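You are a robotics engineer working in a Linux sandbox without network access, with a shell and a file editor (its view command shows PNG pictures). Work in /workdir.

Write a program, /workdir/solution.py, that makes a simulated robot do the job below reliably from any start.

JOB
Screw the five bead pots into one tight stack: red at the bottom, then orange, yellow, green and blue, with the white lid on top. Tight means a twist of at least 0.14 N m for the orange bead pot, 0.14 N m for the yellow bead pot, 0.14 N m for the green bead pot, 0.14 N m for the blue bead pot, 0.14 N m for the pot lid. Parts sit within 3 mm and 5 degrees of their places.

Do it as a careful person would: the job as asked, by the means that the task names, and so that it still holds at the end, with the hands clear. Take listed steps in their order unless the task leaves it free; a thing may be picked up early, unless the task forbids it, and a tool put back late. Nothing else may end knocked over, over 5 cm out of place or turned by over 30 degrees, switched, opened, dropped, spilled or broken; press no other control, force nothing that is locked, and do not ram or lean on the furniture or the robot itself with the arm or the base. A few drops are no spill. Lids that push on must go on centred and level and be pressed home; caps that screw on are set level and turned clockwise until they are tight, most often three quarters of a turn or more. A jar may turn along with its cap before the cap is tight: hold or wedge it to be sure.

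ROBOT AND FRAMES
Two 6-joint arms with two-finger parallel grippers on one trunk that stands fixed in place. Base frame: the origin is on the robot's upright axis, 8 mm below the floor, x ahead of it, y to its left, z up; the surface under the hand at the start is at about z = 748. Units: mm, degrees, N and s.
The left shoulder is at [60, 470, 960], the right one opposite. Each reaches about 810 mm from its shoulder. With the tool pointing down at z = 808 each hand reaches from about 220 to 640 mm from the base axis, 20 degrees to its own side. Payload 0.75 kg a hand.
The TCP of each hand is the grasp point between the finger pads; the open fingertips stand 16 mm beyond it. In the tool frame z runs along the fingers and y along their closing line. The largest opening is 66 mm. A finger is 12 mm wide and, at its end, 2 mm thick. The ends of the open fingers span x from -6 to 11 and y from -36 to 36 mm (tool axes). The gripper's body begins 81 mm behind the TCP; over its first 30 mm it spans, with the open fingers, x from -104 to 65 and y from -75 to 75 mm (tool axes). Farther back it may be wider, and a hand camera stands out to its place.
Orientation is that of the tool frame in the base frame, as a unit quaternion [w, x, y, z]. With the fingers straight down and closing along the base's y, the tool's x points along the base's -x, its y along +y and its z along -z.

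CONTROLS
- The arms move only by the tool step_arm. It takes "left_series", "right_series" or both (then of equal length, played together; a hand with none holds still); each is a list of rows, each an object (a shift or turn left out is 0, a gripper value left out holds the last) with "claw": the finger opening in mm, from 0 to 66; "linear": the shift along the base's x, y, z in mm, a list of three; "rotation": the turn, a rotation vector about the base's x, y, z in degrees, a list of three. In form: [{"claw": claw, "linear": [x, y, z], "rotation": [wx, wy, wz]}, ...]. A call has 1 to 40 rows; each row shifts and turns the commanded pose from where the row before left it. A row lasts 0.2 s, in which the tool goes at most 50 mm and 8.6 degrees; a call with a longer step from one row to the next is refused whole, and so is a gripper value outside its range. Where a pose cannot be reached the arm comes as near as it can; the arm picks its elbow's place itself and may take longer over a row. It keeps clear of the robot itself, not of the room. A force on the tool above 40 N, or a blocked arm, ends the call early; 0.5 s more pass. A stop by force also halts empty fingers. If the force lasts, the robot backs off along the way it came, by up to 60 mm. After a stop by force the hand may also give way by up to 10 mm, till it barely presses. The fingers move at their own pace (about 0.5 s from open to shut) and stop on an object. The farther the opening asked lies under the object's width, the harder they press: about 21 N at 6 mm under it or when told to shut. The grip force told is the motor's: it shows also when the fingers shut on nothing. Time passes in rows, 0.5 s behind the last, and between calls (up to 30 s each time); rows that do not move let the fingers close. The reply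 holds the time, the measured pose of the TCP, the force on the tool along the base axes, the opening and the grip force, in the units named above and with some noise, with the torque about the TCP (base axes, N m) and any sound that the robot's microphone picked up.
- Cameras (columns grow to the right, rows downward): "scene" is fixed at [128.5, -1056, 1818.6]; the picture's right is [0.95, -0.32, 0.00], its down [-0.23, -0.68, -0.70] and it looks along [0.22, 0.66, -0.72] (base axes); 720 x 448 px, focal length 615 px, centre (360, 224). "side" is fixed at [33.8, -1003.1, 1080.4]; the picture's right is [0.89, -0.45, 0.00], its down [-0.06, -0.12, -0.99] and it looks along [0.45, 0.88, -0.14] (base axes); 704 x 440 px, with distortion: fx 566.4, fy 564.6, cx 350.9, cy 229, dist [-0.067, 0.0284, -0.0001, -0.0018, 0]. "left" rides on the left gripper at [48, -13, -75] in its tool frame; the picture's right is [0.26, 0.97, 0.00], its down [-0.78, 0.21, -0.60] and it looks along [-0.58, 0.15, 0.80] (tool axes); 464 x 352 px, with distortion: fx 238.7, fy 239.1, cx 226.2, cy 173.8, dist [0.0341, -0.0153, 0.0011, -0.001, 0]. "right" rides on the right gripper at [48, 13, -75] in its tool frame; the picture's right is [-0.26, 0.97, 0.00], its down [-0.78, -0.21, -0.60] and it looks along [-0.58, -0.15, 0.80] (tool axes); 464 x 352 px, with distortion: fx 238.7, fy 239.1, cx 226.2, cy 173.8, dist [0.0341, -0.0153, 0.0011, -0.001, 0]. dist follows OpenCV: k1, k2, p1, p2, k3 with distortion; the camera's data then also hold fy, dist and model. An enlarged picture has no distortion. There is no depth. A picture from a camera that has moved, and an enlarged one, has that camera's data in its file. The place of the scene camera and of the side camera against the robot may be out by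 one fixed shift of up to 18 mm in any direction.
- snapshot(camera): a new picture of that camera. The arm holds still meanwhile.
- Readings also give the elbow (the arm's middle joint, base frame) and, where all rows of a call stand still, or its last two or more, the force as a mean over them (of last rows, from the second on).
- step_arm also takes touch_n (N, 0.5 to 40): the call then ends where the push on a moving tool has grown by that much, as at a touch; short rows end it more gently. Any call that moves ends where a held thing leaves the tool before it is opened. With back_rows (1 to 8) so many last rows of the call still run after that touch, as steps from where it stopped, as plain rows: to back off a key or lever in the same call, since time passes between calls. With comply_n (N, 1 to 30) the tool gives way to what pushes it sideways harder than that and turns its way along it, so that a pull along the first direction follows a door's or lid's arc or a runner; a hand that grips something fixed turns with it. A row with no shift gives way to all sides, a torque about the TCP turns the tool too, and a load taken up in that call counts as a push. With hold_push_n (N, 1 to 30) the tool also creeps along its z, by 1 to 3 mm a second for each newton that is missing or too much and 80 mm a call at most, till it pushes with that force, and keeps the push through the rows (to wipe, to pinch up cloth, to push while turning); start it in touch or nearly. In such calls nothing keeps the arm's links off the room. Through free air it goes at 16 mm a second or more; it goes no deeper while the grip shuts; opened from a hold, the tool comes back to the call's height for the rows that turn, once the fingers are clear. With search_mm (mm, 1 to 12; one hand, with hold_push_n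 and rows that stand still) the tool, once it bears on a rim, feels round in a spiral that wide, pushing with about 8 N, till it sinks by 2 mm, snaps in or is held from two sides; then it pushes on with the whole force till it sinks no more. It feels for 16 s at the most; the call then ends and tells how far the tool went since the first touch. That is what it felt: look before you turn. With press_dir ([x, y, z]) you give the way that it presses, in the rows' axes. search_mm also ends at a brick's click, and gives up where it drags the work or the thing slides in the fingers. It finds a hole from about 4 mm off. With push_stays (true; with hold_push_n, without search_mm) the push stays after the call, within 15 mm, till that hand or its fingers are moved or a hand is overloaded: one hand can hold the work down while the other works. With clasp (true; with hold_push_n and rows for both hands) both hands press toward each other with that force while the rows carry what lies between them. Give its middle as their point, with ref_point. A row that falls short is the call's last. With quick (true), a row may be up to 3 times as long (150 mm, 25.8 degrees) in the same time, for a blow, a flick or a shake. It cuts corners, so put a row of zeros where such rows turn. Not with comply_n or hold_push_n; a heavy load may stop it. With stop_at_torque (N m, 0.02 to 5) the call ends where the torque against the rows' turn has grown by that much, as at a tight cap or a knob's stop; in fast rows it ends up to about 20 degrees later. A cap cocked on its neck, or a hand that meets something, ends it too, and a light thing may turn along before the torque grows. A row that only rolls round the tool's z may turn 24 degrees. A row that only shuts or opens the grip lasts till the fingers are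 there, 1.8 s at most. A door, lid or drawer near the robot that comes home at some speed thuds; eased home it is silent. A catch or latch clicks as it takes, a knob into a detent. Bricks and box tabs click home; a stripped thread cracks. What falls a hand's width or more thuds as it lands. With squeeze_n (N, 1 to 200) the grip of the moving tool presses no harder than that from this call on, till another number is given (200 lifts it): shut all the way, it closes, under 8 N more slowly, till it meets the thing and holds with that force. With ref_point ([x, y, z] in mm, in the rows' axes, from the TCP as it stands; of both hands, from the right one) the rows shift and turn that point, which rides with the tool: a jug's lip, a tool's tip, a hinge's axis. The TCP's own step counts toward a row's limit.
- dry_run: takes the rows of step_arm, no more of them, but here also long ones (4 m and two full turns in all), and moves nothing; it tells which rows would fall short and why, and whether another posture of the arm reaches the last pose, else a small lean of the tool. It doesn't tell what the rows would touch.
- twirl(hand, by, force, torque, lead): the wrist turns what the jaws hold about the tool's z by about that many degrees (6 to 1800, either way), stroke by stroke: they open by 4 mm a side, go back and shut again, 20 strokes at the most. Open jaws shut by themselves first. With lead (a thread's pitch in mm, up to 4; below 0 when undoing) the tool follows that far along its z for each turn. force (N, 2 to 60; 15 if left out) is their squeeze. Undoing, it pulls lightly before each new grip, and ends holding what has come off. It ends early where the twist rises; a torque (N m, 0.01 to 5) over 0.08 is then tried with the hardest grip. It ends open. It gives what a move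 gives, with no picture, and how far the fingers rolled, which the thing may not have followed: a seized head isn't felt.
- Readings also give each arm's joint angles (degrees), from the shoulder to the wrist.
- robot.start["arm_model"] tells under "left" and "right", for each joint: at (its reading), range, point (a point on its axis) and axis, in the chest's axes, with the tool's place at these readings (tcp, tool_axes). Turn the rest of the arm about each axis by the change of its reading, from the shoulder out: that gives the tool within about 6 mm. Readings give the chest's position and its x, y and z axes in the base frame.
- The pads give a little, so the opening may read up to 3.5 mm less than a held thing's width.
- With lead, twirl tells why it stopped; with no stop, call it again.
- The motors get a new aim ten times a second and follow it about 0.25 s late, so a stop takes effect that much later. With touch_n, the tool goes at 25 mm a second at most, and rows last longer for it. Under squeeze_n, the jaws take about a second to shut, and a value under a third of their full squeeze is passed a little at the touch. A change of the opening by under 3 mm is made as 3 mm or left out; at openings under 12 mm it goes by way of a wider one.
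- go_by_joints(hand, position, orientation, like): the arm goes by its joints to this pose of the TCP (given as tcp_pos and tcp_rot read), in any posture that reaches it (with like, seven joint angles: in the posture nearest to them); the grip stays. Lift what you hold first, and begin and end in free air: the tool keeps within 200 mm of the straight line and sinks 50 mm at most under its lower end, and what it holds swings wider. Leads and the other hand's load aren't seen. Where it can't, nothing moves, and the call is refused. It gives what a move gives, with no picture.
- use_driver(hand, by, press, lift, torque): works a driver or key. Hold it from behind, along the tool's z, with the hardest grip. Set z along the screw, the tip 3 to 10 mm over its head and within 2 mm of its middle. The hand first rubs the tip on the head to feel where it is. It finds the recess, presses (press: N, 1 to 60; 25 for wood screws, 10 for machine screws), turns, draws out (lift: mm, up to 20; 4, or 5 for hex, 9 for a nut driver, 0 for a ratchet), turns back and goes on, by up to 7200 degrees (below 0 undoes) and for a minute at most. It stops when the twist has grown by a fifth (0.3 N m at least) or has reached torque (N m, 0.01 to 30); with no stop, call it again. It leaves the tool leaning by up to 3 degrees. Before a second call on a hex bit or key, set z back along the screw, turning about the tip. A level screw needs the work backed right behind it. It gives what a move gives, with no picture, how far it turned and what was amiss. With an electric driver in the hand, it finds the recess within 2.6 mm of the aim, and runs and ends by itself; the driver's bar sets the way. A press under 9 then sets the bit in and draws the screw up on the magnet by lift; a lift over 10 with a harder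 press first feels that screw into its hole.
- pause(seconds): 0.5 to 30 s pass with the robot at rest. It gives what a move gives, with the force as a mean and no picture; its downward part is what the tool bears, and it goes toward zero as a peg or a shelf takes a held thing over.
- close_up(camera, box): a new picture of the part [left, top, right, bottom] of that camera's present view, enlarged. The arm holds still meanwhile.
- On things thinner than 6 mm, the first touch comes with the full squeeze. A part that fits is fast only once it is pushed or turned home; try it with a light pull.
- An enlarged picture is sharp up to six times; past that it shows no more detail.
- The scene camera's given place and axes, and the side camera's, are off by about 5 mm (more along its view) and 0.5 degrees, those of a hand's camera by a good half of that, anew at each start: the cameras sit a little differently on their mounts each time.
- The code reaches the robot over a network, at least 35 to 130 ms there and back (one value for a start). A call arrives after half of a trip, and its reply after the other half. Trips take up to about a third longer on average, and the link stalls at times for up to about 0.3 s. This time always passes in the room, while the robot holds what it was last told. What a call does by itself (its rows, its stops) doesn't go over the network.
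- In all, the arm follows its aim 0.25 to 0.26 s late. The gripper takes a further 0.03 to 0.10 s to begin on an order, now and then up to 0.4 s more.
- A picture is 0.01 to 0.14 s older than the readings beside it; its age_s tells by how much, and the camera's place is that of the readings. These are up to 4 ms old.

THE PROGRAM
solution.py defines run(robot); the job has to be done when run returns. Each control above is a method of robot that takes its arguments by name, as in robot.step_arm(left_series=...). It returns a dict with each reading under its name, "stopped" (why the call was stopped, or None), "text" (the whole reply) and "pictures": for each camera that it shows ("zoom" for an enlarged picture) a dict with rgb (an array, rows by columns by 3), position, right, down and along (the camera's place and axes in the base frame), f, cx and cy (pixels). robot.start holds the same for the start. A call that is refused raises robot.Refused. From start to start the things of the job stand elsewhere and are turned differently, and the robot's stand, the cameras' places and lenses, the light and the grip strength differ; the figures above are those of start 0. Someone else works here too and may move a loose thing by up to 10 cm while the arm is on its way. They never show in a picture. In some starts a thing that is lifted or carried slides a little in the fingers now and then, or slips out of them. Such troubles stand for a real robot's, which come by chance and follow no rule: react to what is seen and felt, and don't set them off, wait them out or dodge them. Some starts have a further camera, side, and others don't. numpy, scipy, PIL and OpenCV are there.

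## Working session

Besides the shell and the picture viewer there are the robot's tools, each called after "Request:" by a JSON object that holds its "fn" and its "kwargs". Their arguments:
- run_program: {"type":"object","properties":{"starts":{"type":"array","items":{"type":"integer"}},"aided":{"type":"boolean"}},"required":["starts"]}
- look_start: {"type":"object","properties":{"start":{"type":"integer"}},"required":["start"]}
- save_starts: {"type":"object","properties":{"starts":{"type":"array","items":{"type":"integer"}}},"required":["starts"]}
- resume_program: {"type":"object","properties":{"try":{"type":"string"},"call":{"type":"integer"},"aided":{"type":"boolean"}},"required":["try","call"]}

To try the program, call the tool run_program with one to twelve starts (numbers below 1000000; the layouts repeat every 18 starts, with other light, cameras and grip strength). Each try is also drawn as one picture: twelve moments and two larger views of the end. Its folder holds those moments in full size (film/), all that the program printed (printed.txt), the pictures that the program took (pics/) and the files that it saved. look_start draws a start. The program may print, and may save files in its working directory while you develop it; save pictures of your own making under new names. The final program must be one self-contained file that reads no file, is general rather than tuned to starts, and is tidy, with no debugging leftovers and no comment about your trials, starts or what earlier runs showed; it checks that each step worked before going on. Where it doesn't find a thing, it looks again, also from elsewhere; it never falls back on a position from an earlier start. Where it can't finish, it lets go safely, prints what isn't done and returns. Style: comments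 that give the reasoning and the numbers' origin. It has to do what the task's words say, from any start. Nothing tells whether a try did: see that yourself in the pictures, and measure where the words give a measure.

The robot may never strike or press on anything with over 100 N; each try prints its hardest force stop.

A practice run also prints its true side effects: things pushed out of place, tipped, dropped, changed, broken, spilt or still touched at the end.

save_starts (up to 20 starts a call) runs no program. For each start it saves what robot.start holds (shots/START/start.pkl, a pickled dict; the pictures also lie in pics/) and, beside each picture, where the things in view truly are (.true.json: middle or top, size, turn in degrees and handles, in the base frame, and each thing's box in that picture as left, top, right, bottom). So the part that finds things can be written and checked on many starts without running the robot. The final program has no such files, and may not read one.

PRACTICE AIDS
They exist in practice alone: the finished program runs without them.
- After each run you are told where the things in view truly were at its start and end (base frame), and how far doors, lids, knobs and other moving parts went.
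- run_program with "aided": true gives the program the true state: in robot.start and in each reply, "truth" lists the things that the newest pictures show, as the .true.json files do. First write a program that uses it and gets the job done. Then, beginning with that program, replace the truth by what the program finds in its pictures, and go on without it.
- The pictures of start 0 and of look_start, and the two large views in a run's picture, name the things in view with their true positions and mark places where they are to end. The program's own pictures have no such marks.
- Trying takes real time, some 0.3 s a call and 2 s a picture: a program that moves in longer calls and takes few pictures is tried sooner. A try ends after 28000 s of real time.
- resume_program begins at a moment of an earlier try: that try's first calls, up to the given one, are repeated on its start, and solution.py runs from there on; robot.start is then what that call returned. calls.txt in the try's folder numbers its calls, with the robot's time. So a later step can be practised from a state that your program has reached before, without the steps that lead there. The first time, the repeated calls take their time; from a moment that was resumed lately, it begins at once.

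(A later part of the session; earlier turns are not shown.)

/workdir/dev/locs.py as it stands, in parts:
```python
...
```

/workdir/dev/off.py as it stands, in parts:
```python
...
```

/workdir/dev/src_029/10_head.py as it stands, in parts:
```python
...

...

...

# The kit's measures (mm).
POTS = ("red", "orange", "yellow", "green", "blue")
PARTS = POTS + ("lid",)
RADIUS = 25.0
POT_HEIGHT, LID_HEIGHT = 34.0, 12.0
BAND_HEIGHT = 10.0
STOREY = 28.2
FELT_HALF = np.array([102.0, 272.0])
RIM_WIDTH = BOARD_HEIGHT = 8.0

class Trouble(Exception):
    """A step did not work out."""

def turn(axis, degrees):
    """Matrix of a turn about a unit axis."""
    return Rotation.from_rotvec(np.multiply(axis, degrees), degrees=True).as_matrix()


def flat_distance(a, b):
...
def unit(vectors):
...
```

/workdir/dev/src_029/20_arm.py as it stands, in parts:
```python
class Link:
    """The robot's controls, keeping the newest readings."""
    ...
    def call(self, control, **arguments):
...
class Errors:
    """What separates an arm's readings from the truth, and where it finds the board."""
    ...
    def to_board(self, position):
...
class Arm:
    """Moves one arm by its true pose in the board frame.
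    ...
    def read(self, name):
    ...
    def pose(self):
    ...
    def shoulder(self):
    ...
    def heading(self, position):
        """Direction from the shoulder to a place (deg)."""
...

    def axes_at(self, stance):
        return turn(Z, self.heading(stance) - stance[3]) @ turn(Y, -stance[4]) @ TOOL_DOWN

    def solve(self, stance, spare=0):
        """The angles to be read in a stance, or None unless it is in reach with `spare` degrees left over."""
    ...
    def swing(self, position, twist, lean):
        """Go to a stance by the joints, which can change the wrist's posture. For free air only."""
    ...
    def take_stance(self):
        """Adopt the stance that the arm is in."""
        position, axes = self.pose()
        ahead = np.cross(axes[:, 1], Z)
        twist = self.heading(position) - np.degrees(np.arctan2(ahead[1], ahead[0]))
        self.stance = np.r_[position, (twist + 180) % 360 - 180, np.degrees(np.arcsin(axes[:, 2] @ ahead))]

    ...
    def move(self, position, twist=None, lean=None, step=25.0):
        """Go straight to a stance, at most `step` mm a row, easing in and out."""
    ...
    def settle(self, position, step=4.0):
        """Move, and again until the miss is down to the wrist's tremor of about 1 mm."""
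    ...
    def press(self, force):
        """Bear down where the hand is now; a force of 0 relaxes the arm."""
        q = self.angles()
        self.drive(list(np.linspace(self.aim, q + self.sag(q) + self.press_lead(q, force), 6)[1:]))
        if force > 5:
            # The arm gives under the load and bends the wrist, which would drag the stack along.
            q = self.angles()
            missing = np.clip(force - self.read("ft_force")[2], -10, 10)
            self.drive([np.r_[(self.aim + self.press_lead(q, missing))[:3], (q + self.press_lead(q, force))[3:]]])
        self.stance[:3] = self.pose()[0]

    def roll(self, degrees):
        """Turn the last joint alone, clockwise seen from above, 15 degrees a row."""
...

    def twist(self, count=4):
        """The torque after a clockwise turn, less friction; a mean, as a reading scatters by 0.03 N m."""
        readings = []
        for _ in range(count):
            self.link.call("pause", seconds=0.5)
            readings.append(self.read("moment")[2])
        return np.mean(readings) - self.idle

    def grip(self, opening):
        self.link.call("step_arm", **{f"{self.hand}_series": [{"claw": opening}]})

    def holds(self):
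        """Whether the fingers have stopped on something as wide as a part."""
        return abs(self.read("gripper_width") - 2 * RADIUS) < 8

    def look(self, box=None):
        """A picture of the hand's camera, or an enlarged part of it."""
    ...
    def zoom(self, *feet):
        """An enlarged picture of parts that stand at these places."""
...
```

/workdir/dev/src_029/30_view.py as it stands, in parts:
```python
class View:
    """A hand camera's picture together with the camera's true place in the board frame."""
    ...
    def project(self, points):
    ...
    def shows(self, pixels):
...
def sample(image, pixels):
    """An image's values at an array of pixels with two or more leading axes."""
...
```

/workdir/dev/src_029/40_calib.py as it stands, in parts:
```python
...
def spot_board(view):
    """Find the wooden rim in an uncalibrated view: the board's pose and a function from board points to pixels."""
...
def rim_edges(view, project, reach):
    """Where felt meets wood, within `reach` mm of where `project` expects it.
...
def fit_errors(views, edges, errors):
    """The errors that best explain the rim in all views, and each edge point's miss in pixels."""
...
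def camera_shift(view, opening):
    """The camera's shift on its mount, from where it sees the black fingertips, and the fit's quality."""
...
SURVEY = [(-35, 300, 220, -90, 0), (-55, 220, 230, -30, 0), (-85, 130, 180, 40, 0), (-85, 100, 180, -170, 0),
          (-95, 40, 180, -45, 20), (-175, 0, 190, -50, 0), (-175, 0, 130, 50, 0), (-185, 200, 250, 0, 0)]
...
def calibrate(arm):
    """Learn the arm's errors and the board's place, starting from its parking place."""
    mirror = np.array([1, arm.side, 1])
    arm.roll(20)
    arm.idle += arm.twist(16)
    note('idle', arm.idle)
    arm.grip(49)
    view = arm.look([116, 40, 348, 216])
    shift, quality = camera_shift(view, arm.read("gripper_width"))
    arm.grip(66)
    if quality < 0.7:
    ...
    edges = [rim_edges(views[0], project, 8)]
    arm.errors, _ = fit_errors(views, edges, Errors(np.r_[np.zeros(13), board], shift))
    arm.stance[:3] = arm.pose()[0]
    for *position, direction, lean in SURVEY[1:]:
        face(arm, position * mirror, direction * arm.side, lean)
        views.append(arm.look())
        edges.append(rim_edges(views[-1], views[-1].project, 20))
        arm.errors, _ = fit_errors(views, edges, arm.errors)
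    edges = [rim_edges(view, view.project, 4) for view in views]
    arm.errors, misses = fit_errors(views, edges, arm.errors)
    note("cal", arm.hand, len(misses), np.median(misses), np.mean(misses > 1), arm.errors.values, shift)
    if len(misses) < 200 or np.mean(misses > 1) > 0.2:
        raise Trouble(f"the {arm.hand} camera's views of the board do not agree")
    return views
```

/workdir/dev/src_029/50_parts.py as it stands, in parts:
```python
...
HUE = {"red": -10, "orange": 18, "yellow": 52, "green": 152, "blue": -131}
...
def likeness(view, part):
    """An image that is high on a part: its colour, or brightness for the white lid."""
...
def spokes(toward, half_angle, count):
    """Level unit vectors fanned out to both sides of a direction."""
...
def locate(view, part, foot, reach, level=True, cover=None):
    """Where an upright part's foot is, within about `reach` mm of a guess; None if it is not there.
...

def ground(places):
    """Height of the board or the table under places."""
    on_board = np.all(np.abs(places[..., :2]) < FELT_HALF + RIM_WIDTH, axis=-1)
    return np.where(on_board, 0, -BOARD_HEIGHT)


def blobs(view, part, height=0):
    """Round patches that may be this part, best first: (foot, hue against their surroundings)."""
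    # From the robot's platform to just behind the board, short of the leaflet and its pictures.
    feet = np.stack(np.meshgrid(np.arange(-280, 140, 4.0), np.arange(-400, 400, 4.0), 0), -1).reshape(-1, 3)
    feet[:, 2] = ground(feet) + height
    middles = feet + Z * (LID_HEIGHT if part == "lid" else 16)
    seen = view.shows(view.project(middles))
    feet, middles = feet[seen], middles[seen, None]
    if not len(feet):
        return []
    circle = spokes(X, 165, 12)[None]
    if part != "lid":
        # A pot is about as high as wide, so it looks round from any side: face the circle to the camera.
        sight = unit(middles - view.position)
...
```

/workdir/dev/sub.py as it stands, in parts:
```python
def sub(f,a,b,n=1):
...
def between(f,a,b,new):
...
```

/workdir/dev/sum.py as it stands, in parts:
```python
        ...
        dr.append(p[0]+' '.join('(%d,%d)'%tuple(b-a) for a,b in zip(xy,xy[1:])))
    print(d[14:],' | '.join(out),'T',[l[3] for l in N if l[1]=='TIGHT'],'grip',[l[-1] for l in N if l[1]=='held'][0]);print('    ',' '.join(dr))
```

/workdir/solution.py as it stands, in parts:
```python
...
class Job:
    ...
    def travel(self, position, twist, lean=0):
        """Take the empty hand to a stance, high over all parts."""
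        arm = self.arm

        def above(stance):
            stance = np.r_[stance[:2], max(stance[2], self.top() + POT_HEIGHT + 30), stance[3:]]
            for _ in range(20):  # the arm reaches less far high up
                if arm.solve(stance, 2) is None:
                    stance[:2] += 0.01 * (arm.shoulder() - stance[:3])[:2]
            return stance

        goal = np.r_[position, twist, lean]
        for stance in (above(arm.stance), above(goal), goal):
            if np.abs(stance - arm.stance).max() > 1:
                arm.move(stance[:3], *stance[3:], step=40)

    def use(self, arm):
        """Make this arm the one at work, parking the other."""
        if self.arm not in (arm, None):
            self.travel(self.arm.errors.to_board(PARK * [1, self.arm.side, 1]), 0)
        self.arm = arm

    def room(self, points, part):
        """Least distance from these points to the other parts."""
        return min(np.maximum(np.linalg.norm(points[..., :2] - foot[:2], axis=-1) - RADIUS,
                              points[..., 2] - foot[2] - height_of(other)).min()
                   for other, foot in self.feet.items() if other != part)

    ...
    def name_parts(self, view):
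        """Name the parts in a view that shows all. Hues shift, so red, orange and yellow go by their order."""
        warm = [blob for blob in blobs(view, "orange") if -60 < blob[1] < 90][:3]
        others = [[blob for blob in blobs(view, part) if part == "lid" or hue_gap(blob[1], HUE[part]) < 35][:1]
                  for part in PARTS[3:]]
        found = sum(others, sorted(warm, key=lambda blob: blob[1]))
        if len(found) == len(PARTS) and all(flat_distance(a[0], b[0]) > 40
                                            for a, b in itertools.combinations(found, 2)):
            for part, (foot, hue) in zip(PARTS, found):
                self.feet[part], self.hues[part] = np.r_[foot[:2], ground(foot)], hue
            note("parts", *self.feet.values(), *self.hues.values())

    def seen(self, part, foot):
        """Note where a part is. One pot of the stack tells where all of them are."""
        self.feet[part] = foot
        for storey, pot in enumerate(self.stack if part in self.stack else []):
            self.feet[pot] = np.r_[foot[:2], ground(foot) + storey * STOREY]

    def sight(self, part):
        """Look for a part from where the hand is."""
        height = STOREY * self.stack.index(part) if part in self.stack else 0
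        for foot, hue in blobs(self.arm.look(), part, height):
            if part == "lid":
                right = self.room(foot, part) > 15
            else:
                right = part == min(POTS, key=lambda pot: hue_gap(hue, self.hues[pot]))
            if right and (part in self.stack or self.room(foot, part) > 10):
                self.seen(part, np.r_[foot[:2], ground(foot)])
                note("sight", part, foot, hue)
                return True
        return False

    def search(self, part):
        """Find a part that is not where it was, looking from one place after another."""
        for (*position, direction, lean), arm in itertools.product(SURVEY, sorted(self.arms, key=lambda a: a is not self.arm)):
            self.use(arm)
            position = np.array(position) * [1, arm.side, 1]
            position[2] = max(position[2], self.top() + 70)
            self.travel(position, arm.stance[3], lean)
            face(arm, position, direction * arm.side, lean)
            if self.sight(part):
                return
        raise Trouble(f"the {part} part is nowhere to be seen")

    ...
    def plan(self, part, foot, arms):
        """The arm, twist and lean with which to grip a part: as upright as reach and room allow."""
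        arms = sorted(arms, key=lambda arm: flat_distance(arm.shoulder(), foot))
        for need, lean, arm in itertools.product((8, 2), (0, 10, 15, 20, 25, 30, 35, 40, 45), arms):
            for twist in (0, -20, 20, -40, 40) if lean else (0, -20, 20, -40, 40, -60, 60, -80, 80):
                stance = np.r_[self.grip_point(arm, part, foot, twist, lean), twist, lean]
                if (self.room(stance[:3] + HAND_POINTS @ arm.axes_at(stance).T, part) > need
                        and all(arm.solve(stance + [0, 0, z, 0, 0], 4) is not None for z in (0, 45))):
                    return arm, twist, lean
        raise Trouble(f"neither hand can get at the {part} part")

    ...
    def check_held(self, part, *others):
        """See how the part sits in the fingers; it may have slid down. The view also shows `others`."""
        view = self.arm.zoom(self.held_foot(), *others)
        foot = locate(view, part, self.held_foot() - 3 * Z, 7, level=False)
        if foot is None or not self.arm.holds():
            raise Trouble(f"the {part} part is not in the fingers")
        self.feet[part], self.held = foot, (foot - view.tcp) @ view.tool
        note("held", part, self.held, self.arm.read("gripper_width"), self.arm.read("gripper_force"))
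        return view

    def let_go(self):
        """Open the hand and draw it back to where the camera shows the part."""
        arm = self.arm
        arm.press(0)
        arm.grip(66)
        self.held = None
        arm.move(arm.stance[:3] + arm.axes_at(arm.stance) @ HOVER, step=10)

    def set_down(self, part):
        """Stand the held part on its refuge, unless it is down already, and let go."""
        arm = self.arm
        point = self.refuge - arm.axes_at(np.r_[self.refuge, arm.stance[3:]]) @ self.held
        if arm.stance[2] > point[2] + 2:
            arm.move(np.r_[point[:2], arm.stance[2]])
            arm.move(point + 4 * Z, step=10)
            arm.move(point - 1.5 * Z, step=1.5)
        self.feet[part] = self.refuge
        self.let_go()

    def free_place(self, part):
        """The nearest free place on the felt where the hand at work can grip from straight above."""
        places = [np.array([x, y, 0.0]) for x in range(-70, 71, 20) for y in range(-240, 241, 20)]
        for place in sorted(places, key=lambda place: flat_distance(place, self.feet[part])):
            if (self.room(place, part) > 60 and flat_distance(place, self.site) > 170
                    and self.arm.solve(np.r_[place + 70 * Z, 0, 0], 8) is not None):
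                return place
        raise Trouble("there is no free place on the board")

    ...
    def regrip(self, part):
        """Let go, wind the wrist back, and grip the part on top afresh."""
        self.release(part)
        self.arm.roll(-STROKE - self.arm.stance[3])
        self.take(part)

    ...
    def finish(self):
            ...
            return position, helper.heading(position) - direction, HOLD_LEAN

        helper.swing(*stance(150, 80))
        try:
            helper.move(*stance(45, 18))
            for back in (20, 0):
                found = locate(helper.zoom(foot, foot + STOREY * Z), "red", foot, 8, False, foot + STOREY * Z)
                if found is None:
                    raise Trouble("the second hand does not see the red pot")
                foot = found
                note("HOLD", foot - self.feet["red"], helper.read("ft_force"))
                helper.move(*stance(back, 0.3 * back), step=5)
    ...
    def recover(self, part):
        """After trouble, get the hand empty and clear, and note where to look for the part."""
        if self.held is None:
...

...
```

```bash
cd /workdir && cat > dev/c8.py <<'E'
import pickle,glob,sys,numpy as np
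for d in sum([sorted(glob.glob('/workdir/runs/'+a+'*')) for a in sys.argv[1:]],[]):
    L=pickle.load(open(d+'/log.pkl','rb'));N=[l.split() for l in open(d+'/notes.txt')]
    H=[int(l[0][1:]) for l in N if l[1]=='holding']
    if not H: continue
    h=[l[3] for l in N if l[1:3]==['pick','lid']][-1];o=[]
    for l in N:
        k=int(l[0][1:])
        if l[1]=='roll' and k>H[0]:
            m=np.mean([L[j][2][h+'_moment'] for j in range(k-3,k+1)],0);o.append('%.0f/%.0f'%(100*float(l[3]),100*np.hypot(*m[:2])))
    print(d[-7:],' '.join(o))
E
python3 dev/c8.py 029; awk -F'[# ]' '$2>440 && $2<490' runs/029_start10/notes.txt | cut -c1-80; for d in runs/028* runs/029* runs/026*; do awk -v d=$d '/ held /{gsub(/[][]/," ");z=$6; if(z>($3=="lid"?25.5:28.5)) printf "%s %s %s; ",substr(d,15),$3,z}' $d/notes.txt; done
```

```text
start10 14/45 11/25 5/28 4/13 3/21 13/15 16/15 24/3 24/19 26/29 23/5 22/18 23/9 25/10 24/7 26/17 27/3 58/14
start11 12/21 7/37 10/6 15/19 19/14 22/10 29/41 34/29 33/58 28/62 28/57 22/8 23/23 21/33 60/15
start12 8/7 3/13 4/8 3/10 2/6 0/10 1/8 8/13 12/10 18/9 19/11 22/15 21/13 23/12 24/15 23/2 22/6 22/9 25/9 24/10 23/12 24/14 23/16 61/6
start13 16/24 17/34 15/36 18/22 16/16 23/13 24/17 25/16 30/16 29/52 27/22 25/16 26/14 24/5 26/14 38/10 55/11
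start14 22/22 24/28 12/28 7/21 4/12 9/5 12/9 15/6 20/5 23/5 22/5 25/5 23/4 24/6 24/5 24/5 22/5 23/15 25/42 26/9 55/17
start15 12/23 6/31 1/13 5/15 17/17 22/10 24/12 24/13 23/12 40/14 90/12
start16 17/51 19/66 13/46 10/40 4/25 -1/16 4/22 4/18 14/17 20/7 23/9 23/8 25/8 48/6
start17 30/44 30/46 27/40 26/41 18/27 14/20 14/11 17/9 21/22 32/21 49/39
#444 loc yellow [-152.2  -39.4   49.1] 0.92
#444 MEASURE yellow [ 0.   0.  28.9] | yel 359 -6 806 y-176 t0 | ora 359 -6 778 
#444 pick yellow right 0 0
#454 loc yellow [-152.4  -39.3   49.9] 0.92
#454 pick green right 0 0
#461 loc green [ -29.4 -119.7    0. ] 0.89
#469 settle 1 [-0.2 -0.5  0.8] [-0.  -0.1]
#471 loc green [ -37.5 -130.5   -2.7] 0.00
#471 TROUBLE the green part is not in the fingers
#471 LOST green [ -31.7 -122.1   -3.1]
#475 pick yellow right 0 0
#482 loc yellow [-152.3  -39.5   49.3] 0.93
#482 pick green right 0 0
#489 loc green [ -45.5 -107.2    0. ] 0.00
2 orange 30.2; 2 orange 30.; 2 yellow 28.7; 5 blue 29.9; 5 blue 29.8; 5 blue 30.; 5 blue 29.9; 9 orange 31.3; 9 orange 31.6; 9 yellow 30.; 9 yellow 29.7; 9 green 33.1; 9 green 33.1; 9 blue 32.7; 9 blue 33.2; 12 yellow 38.3; 14 orange 29.1; 14 orange 29.6; 14 orange 29.; 14 green 30.3; 15 orange 31.6; 15 orange 31.2; 17 green 39.4; 2 green 29.5; 2 green 29.2; 3 blue 40.2; 3 blue 33.5; 3 blue 33.5; 3 the stopped; 4 green 33.; 4 green 34.5; 
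```

```bash
cd /workdir && python3 dev/locs.py 0.9 022_start0:262,283 025_start1:388 022_start1:188; awk '/ loc /&&$NF<0.5{printf "%s ",$1}' runs/022_start0/notes.txt | cut -c1-200; echo;  awk '/ loc /&&$NF<0.5{printf "%s ",$1}' runs/025_start1/notes.txt | cut -c1-200
```

```text
#230 #239 #254 #262 #270 #283 #291 #304 #312 #325 #333 #354 #375 #383 

#183 #380 #388 #401 #409 #422 #430 #443 #451 #464 #472 #485 #493 #506 #514 #527 #535 #548 #556 #569 #577 #590 #598 #611 #619 #632 #640 #653 #661 #674 #682 
```

View /workdir/m.png

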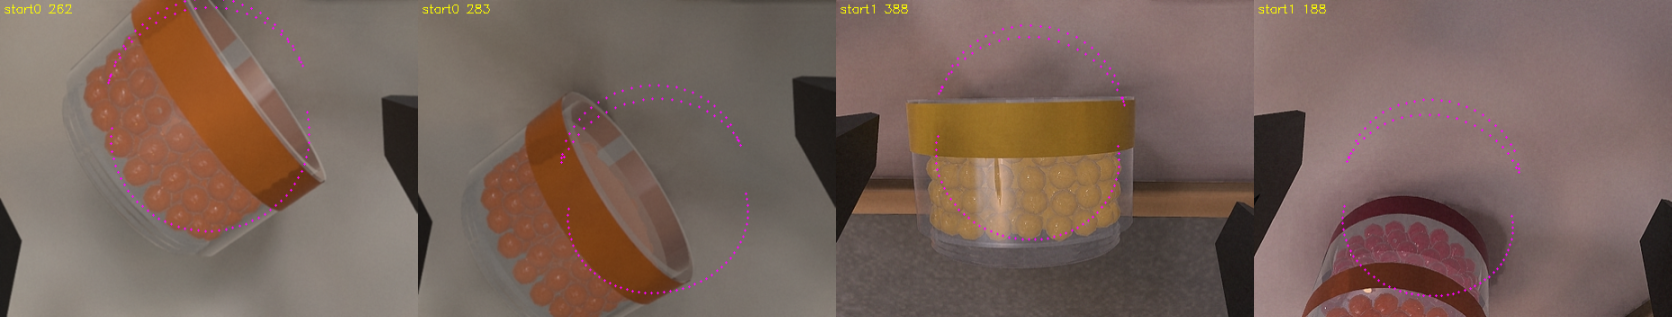

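```bash
cd /workdir && cat >> src/50_parts.py <<'E'


def fit_pose(views, pot, guess):
    """Middle and axis of a pot that lies anyhow, within about 30 mm of a guess of its middle.

    Rays are cast at a trial pot; the best pose is the one whose band, underside and beads explain
    most of the colour in the views.
    """
    grid = np.stack(np.meshgrid(*[np.linspace(-60, 60, 48)] * 2), -1)
    bundles = []
    for view in views:
        sight = unit(guess - view.position)
        level = unit(np.cross(sight, view.axes[:, 1]))
        points = guess + grid @ [level, np.cross(sight, level)]
        pixels = view.project(points)
        seen = view.shows(pixels)
        colour = sample(cv2.GaussianBlur(likeness(view, pot), (0, 0), 1), pixels)[seen]
        bundles.append((view.position, unit(points[seen] - view.position), colour - np.median(colour)))

    def axis_of(tilt, direction):
        return np.transpose([np.sin(tilt) * np.cos(direction), np.sin(tilt) * np.sin(direction), np.cos(tilt)])

    def crossings(eyes, axes, rays, radius):
        """Heights over the foot at which rays enter and leave an endless tube; NaN where they miss it."""
        eye_along, ray_along = (eyes * axes).sum(1, keepdims=True), axes @ rays.T
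        a, b = 1.0001 - ray_along ** 2, eyes @ rays.T - eye_along * ray_along
        square = b * b - a * ((eyes * eyes).sum(1, keepdims=True) - eye_along ** 2 - radius ** 2)
        root = np.sqrt(np.where(square > 0, square, np.nan))
        return [POT_HEIGHT / 2 + eye_along + ray_along * (sign * root - b) / a for sign in (-1, 1)]

    def misfit(trials):
        axes, explained = axis_of(*trials[3:]), 0
        for eye, rays, colour in bundles:
            enter, leave = crossings(eye - trials[:3].T, axes, rays, RADIUS)
            band, underside = (enter > 0) & (enter < BAND_HEIGHT), (enter < 0) & (leave > 0)
            inner = crossings(eye - trials[:3].T, axes, rays, 21.5)
            beads = (np.minimum(*inner) < 27) & (np.maximum(*inner) > BAND_HEIGHT) & ~band & ~underside
            explained += sum(np.maximum(area @ colour, 0) ** 2 / (area.sum(1) + 1) for area in (band, underside, beads))
        return -explained

    bounds = [*zip(guess[:2] - 30, guess[:2] + 30), (5, 32), (0, np.pi)]
    # A pot's two ends look much alike, so each quarter of the compass gets a search of its own.
    best = min((differential_evolution(misfit, bounds + [(first, first + 2)], popsize=10, maxiter=50, seed=0, polish=False,
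                                       vectorized=True, updating="deferred") for first in np.arange(4) * np.pi / 2),
               key=lambda result: result.fun)
    note("pose", best.x[:3], np.degrees(best.x[3:]), best.fun)
    return best.x[:3], *np.degrees(best.x[3:])
E
cat > dev/c9.py <<'E'
exec(open('/workdir/dev/off.py').read())
def note(*a,**k): print('   ',*a)
for run,ks,p,g in (('022_start0',(262,270,283),'orange',(-214,-255,12)),('022_start0',(291,304,312),'orange',(-230,-240,12)),('025_start1',(380,388,401),'yellow',(-120,47,12)),('025_start1',(409,422,430),'yellow',(-135,35,12)),('022_start0',(112,),'orange',(50,-190,12))):
    LO=pickle.load(open(f'/workdir/runs/{run}/locs.pkl','rb'));V=[]
    for a in LO:
        if a[0] in ks:
            v=View.__new__(View);v.__dict__.update(a[2]);v.rgb=np.float32(v.rgb);V.append(v)
    t=time.time();fit_pose(V,p,np.array(g,float));print(run,time.time()-t)
E
python3 dev/c9.py
```

```text
    pose [-218.85 -258.95   18.66] [ 91.45 339.71] -404.497532241431
022_start0 0.6520195007324219
    pose [-218.79 -258.09   18.61] [ 92.05 341.13] -409.0828208635256
022_start0 0.5273406505584717
    pose [-125.41   46.13   21.84] [69.39  0.91] -286.637093692077
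025_start1 0.4531528949737549
    pose [-125.45   46.33   22.12] [ 70.29 362.06] -280.0939709718982
025_start1 0.4911963939666748
    pose [  39.41 -199.84   15.75] [  0.35 149.96] -61.948354721069336
022_start0 0.1656322479248047
```

```bash
cd /workdir && cat > src/60_job.py <<'E'


# ---------------------------------------------------------------------------------------------- the job

# Points on the open hand (tool frame) that must keep clear of the other parts: the backs of the
# fingers, which thicken by 0.45 mm a millimetre, the camera, and the body's front.
HAND_POINTS = np.array(
    [(x, side * (36 + 0.45 * (16 - z)), z) for z in (16, 0, -20, -45) for x in (0.35 * z - 7, 12) for side in (1, -1)]
    + [(60, y, -65) for y in (-25, 0, 25)]
    + [(x, y, -81) for x in (65, 20, -25, -65, -104) for y in (-75, -38, 0, 38, 75)])
PADS = 8 * Z  # the middle of the pads (tool frame)
HOVER = np.array([15, 0, -45])  # from a grip to where the camera shows the whole part (tool frame)
CARRY_HEIGHT = 12  # of a carried part's foot over the felt
BESIDE = 165  # this far from the stack, the hand's body (130 mm to its corners) can turn freely
STROKE = 160  # a screwing stroke runs from minus to plus this twist; the last joint ends at 175 deg

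# A thread takes one and a half turns. Over its last 30 deg the twist rises from next to nothing to
# about 0.23 N m, and there it stops hard. The table holds the stack with 0.01 N m per newton on it.
SEATED = 0.08  # a twist that tells that this last stretch has begun (N m)
LIGHT_PRESS, HARD_PRESS = 9, 28  # N


class Job:
    """Keeps track of the parts and takes them through the steps."""

    def __init__(self, robot):
        link = Link(robot)
        self.arms = [Arm(link, "left"), Arm(link, "right")]
        self.arm = None  # the one at work; the other is parked
        self.held = None  # the foot of the part that it holds, in its tool frame
        self.refuge = None  # where that part can be stood
        self.feet = {}  # where each part was last seen
        self.hues = {}
        self.stack = []  # the parts that are in place
        self.site = None

    # ---- getting about

    def top(self):
        return self.feet[self.stack[-1]][2] + height_of(self.stack[-1]) if self.stack else 0

    def on_stack(self, foot):
        return bool(self.stack) and flat_distance(foot, self.feet["red"]) < RADIUS

    def room(self, points, part):
        """Least distance from these points to the other parts."""
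        return min(np.maximum(np.linalg.norm(points[..., :2] - foot[:2], axis=-1) - RADIUS,
                              points[..., 2] - foot[2] - height_of(other)).min()
                   for other, foot in self.feet.items() if other != part)

    def fits(self, arm, stance, part, need):
        """Whether the open hand has `need` mm of room in a stance, and reaches it from above."""
        return (self.room(stance[:3] + HAND_POINTS @ arm.axes_at(stance).T, part) > need
                and all(arm.solve(stance + [0, 0, z, 0, 0], 4) is not None for z in (0, 45)))

    def travel(self, position, twist, lean=0):
        """Take the empty hand to a stance, high over all parts."""
        arm = self.arm

        def above(stance):
            stance = np.r_[stance[:2], max(stance[2], self.top() + POT_HEIGHT + 30), stance[3:]]
            for _ in range(20):  # the arm reaches less far high up
                if arm.solve(stance, 2) is None:
                    stance[:2] += 0.01 * (arm.shoulder() - stance[:3])[:2]
            return stance

        goal = np.r_[position, twist, lean]
        for stance in (above(arm.stance), above(goal), goal):
            if np.abs(stance - arm.stance).max() > 1:
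                arm.move(stance[:3], *stance[3:], step=40)

    def use(self, arm):
        """Make this arm the one at work, parking the other."""
        if self.arm not in (arm, None):
            self.travel(self.arm.park(), 0)
        self.arm = arm

    # ---- finding things

    def prepare(self):
        """Calibrate both arms, tell the parts apart, and choose the stack's site."""
        for arm in self.arms:
            arm.swing(arm.park(), 0, 0)
        for arm in self.arms:
            self.use(arm)
            for shift in (0, -40, 30):  # each new attempt looks from other places
                try:
                    for view in calibrate(arm, shift):
                        if not self.feet:
                            self.name_parts(view)
                    if self.feet or arm is self.arms[0]:
                        break
                except Trouble as trouble:
                    print(f"Looking again: {trouble}.")
            else:
                raise Trouble("the board with its six parts is not to be seen")
        # Both hands reach this place on the table pointing straight down, which on the board they do not.
        self.site = np.r_[self.arm.errors.to_board(340 * X)[:2], -BOARD_HEIGHT]
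        self.site[0] = min(self.site[0], -FELT_HALF[0] - RIM_WIDTH - 2.4 * RADIUS)

    def name_parts(self, view):
        """Name the parts in a view that shows all. Hues shift, so red, orange and yellow go by their order."""
        warm = [blob for blob in blobs(view, "orange") if -60 < blob[1] < 90][:3]
        others = [[blob for blob in blobs(view, part) if part == "lid" or abs(wrap(blob[1] - HUE[part])) < 35][:1]
                  for part in PARTS[3:]]
        found = sum(others, sorted(warm, key=lambda blob: blob[1]))
        if len(found) == len(PARTS) and all(flat_distance(a[0], b[0]) > 40
                                            for a, b in itertools.combinations(found, 2)):
            for part, (foot, hue) in zip(PARTS, found):
                self.feet[part], self.hues[part] = grounded(foot), hue
            note("parts", *self.feet.values(), *self.hues.values())

    def seen(self, part, foot):
        """Note where a part is. One pot of the stack tells where all of them are."""
        self.feet[part] = foot
        for storey, pot in enumerate(self.stack if part in self.stack else []):
            self.feet[pot] = grounded(foot) + storey * STOREY * Z

    def sight(self, part):
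        """Look for a part from where the hand is."""
        height = STOREY * self.stack.index(part) if part in self.stack else 0
        for foot, hue in blobs(self.arm.look(), part, height):
            named = part == "lid" or part == min(POTS, key=lambda pot: abs(wrap(hue - self.hues[pot])))
            if named and (part in self.stack or self.room(foot, part) > 10):
                self.seen(part, grounded(foot))
                note("sight", part, foot, hue)
                return True
        return False

    def search(self, part):
        """Find a part that is not where it was, looking from one place after another."""
        for *position, direction, lean in SURVEY:
            for arm in sorted(self.arms, key=lambda arm: arm is not self.arm):
                self.use(arm)
                place = np.array([position[0], position[1] * arm.side, max(position[2], self.top() + 70)])
                self.travel(place, arm.twist_toward(place, direction * arm.side), lean)
                if self.sight(part):
                    return
        raise Trouble(f"the {name(part)} is nowhere to be seen")

    # ---- taking and putting

    def grip_point(self, arm, part, twist, lean):
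        """Where the TCP goes to grip a part: deep for carrying, less so where another pot is below it."""
        foot = self.feet[part]
        axes = arm.axes_at(np.r_[foot, twist, lean])
        if part == "lid":  # the fingertips' lowest corner stays 3 to 4 mm over its edge
            return foot + Z * ((4 if self.on_stack(foot) else 3) + lean / 10) - axes @ [0.5, 0, 16]
        return foot + Z * (18 if self.on_stack(foot) else 14 + lean / 10) - axes @ PADS

    def plan(self, part, arms):
        """The arm, twist and lean with which to grip a part: as upright as reach and room allow."""
        arms = sorted(arms, key=lambda arm: flat_distance(arm.shoulder(), self.feet[part]))
        for need, lean, arm, twist in itertools.product((8, 2), (0, *range(10, 46, 5)), arms,
                                                        sorted(range(-STROKE, STROKE + 1, 20), key=abs)):
            if self.fits(arm, np.r_[self.grip_point(arm, part, twist, lean), twist, lean], part, need):
                return arm, twist, lean
        raise Trouble(f"neither hand can get at the {name(part)}")

    def approach(self, part, arms):
        """Bring a hand over a part, which someone may move meanwhile. False if it does not stand upright."""
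        for attempt in range(3):
            if attempt == 2 or attempt == 1 and not self.sight(part):
                self.search(part)
            guess = self.feet[part]
            arm, twist, lean = self.plan(part, arms)
            note("pick", part, arm.hand, twist, lean)
            self.use(arm)
            point = self.grip_point(arm, part, twist, lean)
            self.travel(point + arm.axes_at(np.r_[point, twist, lean]) @ HOVER, twist, lean)
            foot = locate(arm.zoom(guess), part, guess, 12, level=part == "lid" or not self.on_stack(guess))
            if foot is not None:
                self.seen(part, foot)
                return True
        return False

    def grasp(self, part, point):
        """Close the fingers on a part with the TCP at `point`."""
        arm = self.arm
        axes = arm.axes_at(np.r_[point, arm.stance[3:]])
        arm.move(point - 40 * axes[:, 2])
        arm.move(point - 5 * axes[:, 2], step=8)
        arm.settle(point)
        arm.grip(0)
        self.held, self.refuge = (self.feet[part] - point) @ axes, self.feet[part]
        if not arm.holds():
            raise Trouble(f"the fingers missed the {name(part)}")

    def take(self, part):
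        """Grip the upright part that the hand is over."""
        self.grasp(part, self.grip_point(self.arm, part, *self.arm.stance[3:]))

    def held_foot(self):
        tcp, axes = self.arm.pose()
        return tcp + axes @ self.held

    def check_held(self, part, *others):
        """See how the part sits in the fingers; it may have slid down. The view also shows `others`."""
        view = self.arm.zoom(self.held_foot(), *others)
        foot = locate(view, part, self.held_foot() - 3 * Z, 7, level=False)
        if foot is None or not self.arm.holds():
            raise Trouble(f"the {name(part)} has slipped")
        self.feet[part], self.held = foot, (foot - view.tcp) @ view.tool
        note("held", part, self.held, self.arm.read("gripper_width"), self.arm.read("gripper_force"))
        return view

    def carry(self, part, foot):
        """Carry the held part to just above a place: low, round the others, or if need be over them."""
        arm = self.arm
        twist, lean = arm.stance[3:]
        here, there = np.r_[self.feet[part][:2], CARRY_HEIGHT], np.r_[foot[:2], CARRY_HEIGHT]

        def stance(place):
            return np.r_[place - arm.axes_at(np.r_[place, twist, lean]) @ self.held, twist, lean]

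        def cost(corner):
            """The way's length, in which a millimetre too close to another part counts as fifty."""
            way = np.concatenate([np.linspace(np.r_[end[:2], corner[2]], corner, 12)[1:] for end in (here, there)])
            hand = np.array([s[:3] + HAND_POINTS @ arm.axes_at(s).T for s in map(stance, way)])
            rim = way[:, None] + RADIUS * spokes(X, 165, 12) - 6 * Z
            squeeze = max(8 - self.room(rim, part), 2 - self.room(hand, part), 0)
            return flat_distance(here, corner) + flat_distance(corner, there) + 5 * corner[2] + 50 * squeeze

        corners = [(here + there) / 2 + step
                   for step in itertools.product(range(-90, 91, 30), range(-120, 121, 30), (0, 36))]
        corner = next((c for c in sorted(corners, key=cost) if arm.solve(stance(c), 2) is not None), there)
        arm.move(stance(np.r_[here[:2], corner[2]])[:3], step=5)
        for place in (corner, np.r_[there[:2], corner[2]]):
            arm.move(stance(place)[:3])
        self.refuge = foot

    def let_go(self):
        """Open the hand and draw it back to where the camera shows the part."""
        arm = self.arm
        arm.press(0)
        arm.grip(OPEN)
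        self.held = None
        arm.move(arm.stance[:3] + arm.axes_at(arm.stance) @ HOVER, step=10)

    def set_down(self, part):
        """Stand the held part on its refuge, unless it is down already, and let go."""
        arm = self.arm
        point = self.refuge - arm.axes_at(np.r_[self.refuge, arm.stance[3:]]) @ self.held
        if arm.stance[2] > point[2] + 2:
            arm.move(np.r_[point[:2], arm.stance[2]])
            arm.move(point + 4 * Z, step=10)
            arm.move(point - 1.5 * Z, step=1.5)
        self.feet[part] = self.refuge
        self.let_go()

    def free_place(self, part, *leans):
        """The nearest free place on the felt where the hand fits with these leans, and from straight above."""
        places = [np.array([x, y, 0.0]) for x in range(-70, 71, 20) for y in range(-240, 241, 20)]
        angles = [(0, 0)] + [(self.arm.stance[3], lean) for lean in leans]
        for need, place in itertools.product((15, 3), sorted(places, key=lambda p: flat_distance(p, self.feet[part]))):
            if (self.room(place, part) > RADIUS + 2 * need and self.arm.solve(np.r_[place + 70 * Z, 0, 0], 8) is not None
                    and all(self.fits(self.arm, np.r_[place + 20 * Z, pair], part, need) for pair in angles)):
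                return place
        raise Trouble("there is no free place on the board")

    def stand_up(self, pot):
        """Stand a pot that lies or leans after a fall on a free place. Upside down it takes two goes."""
        guess, views = self.feet[pot] + 20 * Z, []
        for twist in (-110, 0, 110):
            self.travel(np.r_[guess[:2], max(100, self.top() + POT_HEIGHT + 30)], twist)
            views.append(self.arm.look())
        middle, tilt, direction = fit_pose(views, pot, guess)
        # The hand leans one way to grip and the other to let go; past 42 deg its body nears the ground.
        for lean, arm, sign in itertools.product((min(tilt / 2, 42), 20, 0, -20), self.arms[::self.arm.side], (1, -1)):
            twist = wrap(arm.heading(middle) - direction + 90 - 90 * sign)
            first, last = -sign * lean, sign * min(tilt - lean, 42)
            axes = arm.axes_at(np.r_[middle, twist, first])
            if self.fits(arm, np.r_[middle - axes @ PADS, twist, first], pot, 2):
                break
        else:
            raise Trouble(f"neither hand can get at the fallen {name(pot)}")
        note("STAND", arm.hand, twist, first, last)
        self.use(arm)
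        self.travel(middle - 60 * axes[:, 2], twist, first)
        self.feet[pot] = grounded(middle)
        self.grasp(pot, middle - axes @ PADS)
        place = self.free_place(pot, first, last)
        self.carry(pot, place)
        pads = arm.axes_at(np.r_[place, twist, last]) @ PADS
        arm.move(place + 38 * Z - pads, twist, last)
        rest = np.radians(tilt - abs(last - first))  # it rocks upright by itself from up to 55 deg
        arm.move(place + (POT_HEIGHT / 2 * abs(np.cos(rest)) + RADIUS * np.sin(rest)) * Z - pads, step=3)
        self.feet[pot] = place
        self.let_go()

    # ---- screwing

    def bring(self, part):
        """Raise the held part from beside the stack and go over it, with the wrist wound back."""
        arm, seat = self.arm, self.feet[self.stack[-1]]
        arm.roll(-STROKE - arm.stance[3])
        axes = arm.axes_at(np.r_[seat, -STROKE, 0])
        # 3 mm toward the camera's side, so that the held part does not hide the band below.
        over = seat + (POT_HEIGHT + 17) * Z - axes @ self.held + 3 * axes[:, 0]
        arm.move(np.r_[arm.stance[:2], over[2]])
        arm.move(over)

    def start_thread(self, part):
        """See to it that the held part sits in its thread, which catches within 2 mm and then centres it."""
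        arm, below = self.arm, self.stack[-1]
        for _ in range(6):
            view = self.check_held(part, self.feet[below])
            seat = locate(view, below, self.feet[below], 5, cover=self.feet[part])
            note("SEAT", part, None if seat is None else seat - self.feet[below], None if seat is None else self.feet[part] - seat, truth=[part, below])
            if seat is not None:
                self.seen(below, seat)
                self.refuge = seat + POT_HEIGHT * Z
            if self.feet[part][2] < self.top() + 5:
                if seat is not None and flat_distance(self.feet[part], seat) < 1.6:
                    return
                arm.press(0)
                arm.move(arm.stance[:3] + 7 * Z, step=2)
            point = self.feet[below] + POT_HEIGHT * Z - arm.axes_at(arm.stance) @ self.held
            arm.settle(point + 7 * Z)  # tremor and the error in height must not let it drag the stack
            arm.move(point - Z, step=1.5)
            arm.press(LIGHT_PRESS)
        raise Trouble(f"the {name(part)}'s thread does not catch")

    def release(self, part):
        """Let go of the part on top and look where the stack has got to."""
        foot, below = self.held_foot(), self.stack[-1]
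        self.feet[part] = foot
        self.let_go()
        view = self.arm.zoom(foot, foot - STOREY * Z)
        if part == "lid":  # the band under it stands out much better
            found = locate(view, below, np.r_[foot[:2], self.feet[below][2]], 5, cover=foot)
        else:
            found = foot = locate(view, part, foot + 2 * Z, 7, level=False)
        if found is None:
            raise Trouble(f"the {name(part)} is not seen on the stack")
        self.seen(below, found)
        self.feet[part] = self.feet[below] + np.clip(foot[2] - self.feet[below][2], STOREY, POT_HEIGHT) * Z
        note("MEASURE", part, foot - self.feet[below], truth=[part, below, "red"])

    def regrip(self, part):
        """Let go, wind the wrist back, and grip the part on top afresh."""
        self.release(part)
        self.arm.roll(-STROKE - self.arm.stance[3])
        self.take(part)
        self.start_thread(part)

    def inch(self):
        """Turn on to the stroke's end, the slower the tighter; yields each step's angle, twist and bending."""
        arm, step = self.arm, 3
        while arm.stance[3] + step < STROKE + 5:
            arm.roll(step)
            twist, bending = arm.torques()
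            note("roll", arm.stance[3], twist, bending, arm.pose()[0] - arm.stance[:3], arm.read("ft_force"))
            yield step, twist, bending
            step = 12 if twist < SEATED else 5 if twist < 0.17 else 3

    def tighten_pot(self):
        """Turn the held pot tight while pressing the stack on the table. False if the stroke ends first."""
        self.arm.press(HARD_PRESS)
        past = 0
        for step, twist, _ in self.inch():
            past += step * (twist > SEATED)
            if twist > 0.23 or past > 45:  # beyond this the stack only turns along
                return True
        return False

    def tighten_all(self):
        """Turn the held lid, and through it every thread, to the stop while the other hand holds the red pot."""
        helper = self.arms[self.arm is self.arms[0]]
        # It comes along the strip of table between the board and the robot. At a lean of 59 deg its
        # camera clears the table and its body the stack, and the pads are on the red pot alone.
        direction, foot = -90 * helper.side, self.feet["red"]

        def stance(back, up):
            position = foot + turn(Z, direction) @ [-back - 6, 0, up + 23.5]
            return position, helper.twist_toward(position, direction), 59

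        helper.swing(*stance(150, 80))
        try:
            helper.move(*stance(45, 18))
            for back in (20, 0):
                found = locate(helper.zoom(foot, foot + STOREY * Z), "red", foot, 8, level=False, cover=foot + STOREY * Z)
                if found is None:
                    raise Trouble("the second hand does not see the red pot")
                foot = found
                note("HOLD", foot - self.feet["red"], helper.read("ft_force"))
                helper.move(*stance(back, 0.3 * back), step=5)
                helper.settle(helper.stance[:3])
            helper.grip(0)
            if not helper.holds():
                raise Trouble("the second hand missed the red pot")
            helper.press(0)
            note("holding", helper.read("gripper_width"), helper.read("ft_force"), truth=PARTS)
            self.arm.press(3)
            for _, twist, bending in self.inch():
                # Bent between the hands, the threads bind with about 0.6 of the bending moment.
                twist -= 0.6 * bending
                # Weak fingers slip sooner, and then roll off sideways.
                if twist > 0.36 or flat_distance(self.arm.pose()[0], self.arm.stance) > 5:
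                    return twist > 0.23
            return False
        finally:
            self.arm.press(0)
            helper.press(0)
            helper.grip(OPEN)
            helper.move(*stance(45, 18), step=8)
            helper.move(*stance(150, 80))
            helper.swing(helper.park(), 0, 0)

    def screw(self, part):
        """Screw the held part down, stroke by stroke. Under the light press nothing can be overtightened."""
        self.arm.press(LIGHT_PRESS)
        self.arm.roll(STROKE - self.arm.stance[3])
        for _ in range(3):
            self.regrip(part)
            self.arm.press(LIGHT_PRESS)
            self.arm.roll(200)
            if part == "lid":
                self.regrip(part)
            if self.tighten_all() if part == "lid" else self.tighten_pot():
                return self.release(part)
        raise Trouble(f"the {name(part)} does not get tight")

    # ---- the whole

    def add(self, part):
        """One attempt to put a part in its place. It may end with the part merely stood on a handier spot."""
        arm, _, lean = self.plan(part, self.arms)
        # The hand first looks at the stack itself: the two arms' calibrations differ by some millimetres.
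        if self.stack and not lean and not self.on_stack(self.feet[part]) and not self.approach(self.stack[-1], [arm]):
            raise Trouble("the stack does not stand")
        if not self.approach(part, self.arms):
            if part == "lid":
                raise Trouble("the lid does not lie flat")
            return self.stand_up(part)
        self.take(part)
        if part == "red":
            self.carry(part, self.site)
            self.check_held(part)
            self.set_down(part)
            if not self.approach(part, self.arms):
                return self.stand_up(part)
        else:
            if not self.on_stack(self.feet[part]):
                lean, depth = self.arm.stance[4], self.held[2]
                self.carry(part, self.free_place(part, lean) if lean else self.feet["red"] + BESIDE * self.arm.side * Y)
                self.check_held(part)
                if lean or self.arm is not arm or self.held[2] > depth + (3 if part == "lid" else 6):
                    return self.set_down(part)  # to be gripped afresh, from straight above
                self.bring(part)
            self.start_thread(part)
            self.screw(part)
        self.stack.append(part)

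    def recover(self, part):
        """After trouble, get the hand empty and clear, and note where to look for the part."""
        if self.held is None:
            return
        if self.arm.holds():
            return self.set_down(part)
        foot = self.held_foot()
        self.feet[part] = np.r_[foot[:2], self.top()] if self.on_stack(foot) else grounded(foot)
        note("LOST", part, foot)
        self.let_go()

    def work(self):
        self.prepare()
        for part in PARTS:
            for _ in range(10):
                try:
                    self.recover(part)
                    self.add(part)
                except Trouble as trouble:
                    print(f"Trying again: {trouble}.")
                    note("TROUBLE", trouble)
                if part in self.stack:
                    break
            else:
                self.recover(part)
                raise Trouble(f"too many attempts at the {name(part)}")

    def withdraw(self):
        """Leave the hand open and parked."""
        if self.arm is not None:
            self.arm.grip(OPEN)
            self.use(None)


def run(robot):
    job = Job(robot)
    for step in (job.work, job.withdraw):
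        try:
            step()
        except Trouble as trouble:
            print(f"Gave up: {trouble}.")
    missing = [name(part) for part in PARTS if part not in job.stack]
    print(f"Not screwed tight in the stack: {', '.join(missing)}." if missing else "The stack is complete and tight.")
E
python3 - <<'E'
exec(open('/workdir/dev/sub.py').read())
f='10_head.py'
sub(f,"def turn(",'''def name(part):
    return "lid" if part == "lid" else f"{part} pot"


def height_of(part):
    return LID_HEIGHT if part == "lid" else POT_HEIGHT


def wrap(degrees):
    return (degrees + 180) % 360 - 180


def turn(''')
sub(f,"\n# The kit's","OPEN = 66  # the fingers' largest opening\n\n# The kit's")
f='20_arm.py'
sub(f,"    def axes_at(",'''    def twist_toward(self, position, direction):
        """The twist at which the camera looks in a direction (deg from x), as far as the wrist allows."""
        return np.clip(wrap(self.heading(position) - direction), -160, 160)

    def park(self):
        """A place high up before the shoulder, out of the other arm's way."""
        return self.errors.to_board(np.array([280, 400 * self.side, 980]))

    def axes_at(''')
sub(f,"(twist + 180) % 360 - 180","wrap(twist)")
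between(f,"    def twist(self, count=4):","    def grip(",'''    def torques(self, count=5):
        """The twist against a clockwise turn, and the bending moment. Means, as a reading scatters by 0.03 N m."""
        readings = []
        for _ in range(count):
            self.link.call("pause", seconds=0.5)
            readings.append(self.read("moment"))
        moment = np.mean(readings, axis=0)
        return moment[2] - self.idle, np.hypot(*moment[:2])

''')
f='40_calib.py'
between(f,"PARK = ","    mirror = ",'''

def calibrate(arm, shift):
    """Learn the arm's errors and the board's place, from viewpoints shifted by `shift` mm outward."""
''')
between(f,"    mirror = ","    edges = [rim_edges(view, view","""    arm.errors = Errors(np.zeros(len(Errors.SPREAD)))  # until the board is found, its frame is the base frame
    arm.take_stance()
    arm.move(arm.park(), 0, 0, step=35)
    arm.roll(20)
    arm.idle += arm.torques(16)[0]
    note('idle', arm.idle)

    def look_from(x, y, z, direction, lean):
        position = np.array([x, (y + shift) * arm.side, z])
        arm.move(position, arm.twist_toward(position, direction * arm.side), lean, step=35)
        return arm.look()

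    arm.grip(49)
    arm.move(arm.stance[:3] + abs(shift) * X, shift)
    mount_shift, quality = camera_shift(arm.look([116, 40, 348, 216]), arm.read("gripper_width"))
    arm.grip(OPEN)
    if quality < 0.7:
        raise Trouble(f"the {arm.hand} camera does not show the fingers")
    views = [look_from(480, 310, 980, -90, 0)]
    board, project = spot_board(views[0])
    edges = [rim_edges(views[0], project, 8)]
    note("first", quality, len(edges[0][0]))
    if len(edges[0][0]) < 50:
        raise Trouble(f"the {arm.hand} camera does not show the board")
    arm.errors, _ = fit_errors(views, edges, Errors(np.r_[np.zeros(13), board], mount_shift))
    arm.take_stance()
    for viewpoint in SURVEY[1:]:
        views.append(look_from(*viewpoint))
        edges.append(rim_edges(views[-1], views[-1].project, 20))
        arm.errors, _ = fit_errors(views, edges, arm.errors)
""")
sub(f,"arm.errors.values, shift)","arm.errors.values, mount_shift)")
f='50_parts.py'
between(f,"def ground(places):","def blobs(",'''def grounded(places):
    """The points of the board or the table under these places."""
    on_board = np.all(np.abs(places[..., :2]) < FELT_HALF + RIM_WIDTH, axis=-1, keepdims=True)
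    return np.concatenate([places[..., :2], np.where(on_board, 0, -BOARD_HEIGHT)], axis=-1)


''')
sub(f,"    feet[:, 2] = ground(feet) + height\n","    feet = grounded(feet) + height * Z\n")
E
sed -i "s/'T',\[l\[3\] for l in N if l\[1\]=='TIGHT'\],//; s/;print('    ',' '.join(dr))//" dev/sum.py
cat > dev/drop.py <<'E'

# ---- dev only: lay parts down badly on purpose, to practise the recovery
_bring=Job.bring;_done=set()
def _drop(self,part):
    if part in _done: return _bring(self,part)
    _done.add(part);arm=self.arm
    rng=np.random.default_rng(int(abs(arm.errors.values[13])*1000)+len(_done))
    seat=self.feet[self.stack[-1]];h=seat[2]+POT_HEIGHT+17+self.held[2]
    arm.move(np.r_[arm.stance[:2],h],rng.uniform(-150,150),rng.uniform(0,40))
    f=rng.choice([0,0.5,0.75,0.85])
    arm.move(np.r_[arm.stance[:2]+f*(seat[:2]-arm.stance[:2])+[rng.choice([0,0,50])*(f<0.6),0],h+5])
    note("DROP",part,arm.stance,f)
    arm.grip(66);arm.link.call("pause",seconds=2);arm.move(arm.stance[:3]+25*Z);arm.grip(0);arm.link.call("snapshot",camera="scene")
    note("LANDED",truth=[part,'red'])
    raise Trouble("dropped "+part)
Job.bring=_drop
E
sh build.sh; cat dev/drop.py >> solution.py; python3 -m pyflakes solution.py 2>/dev/null | head
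```

```text
(no output)
```

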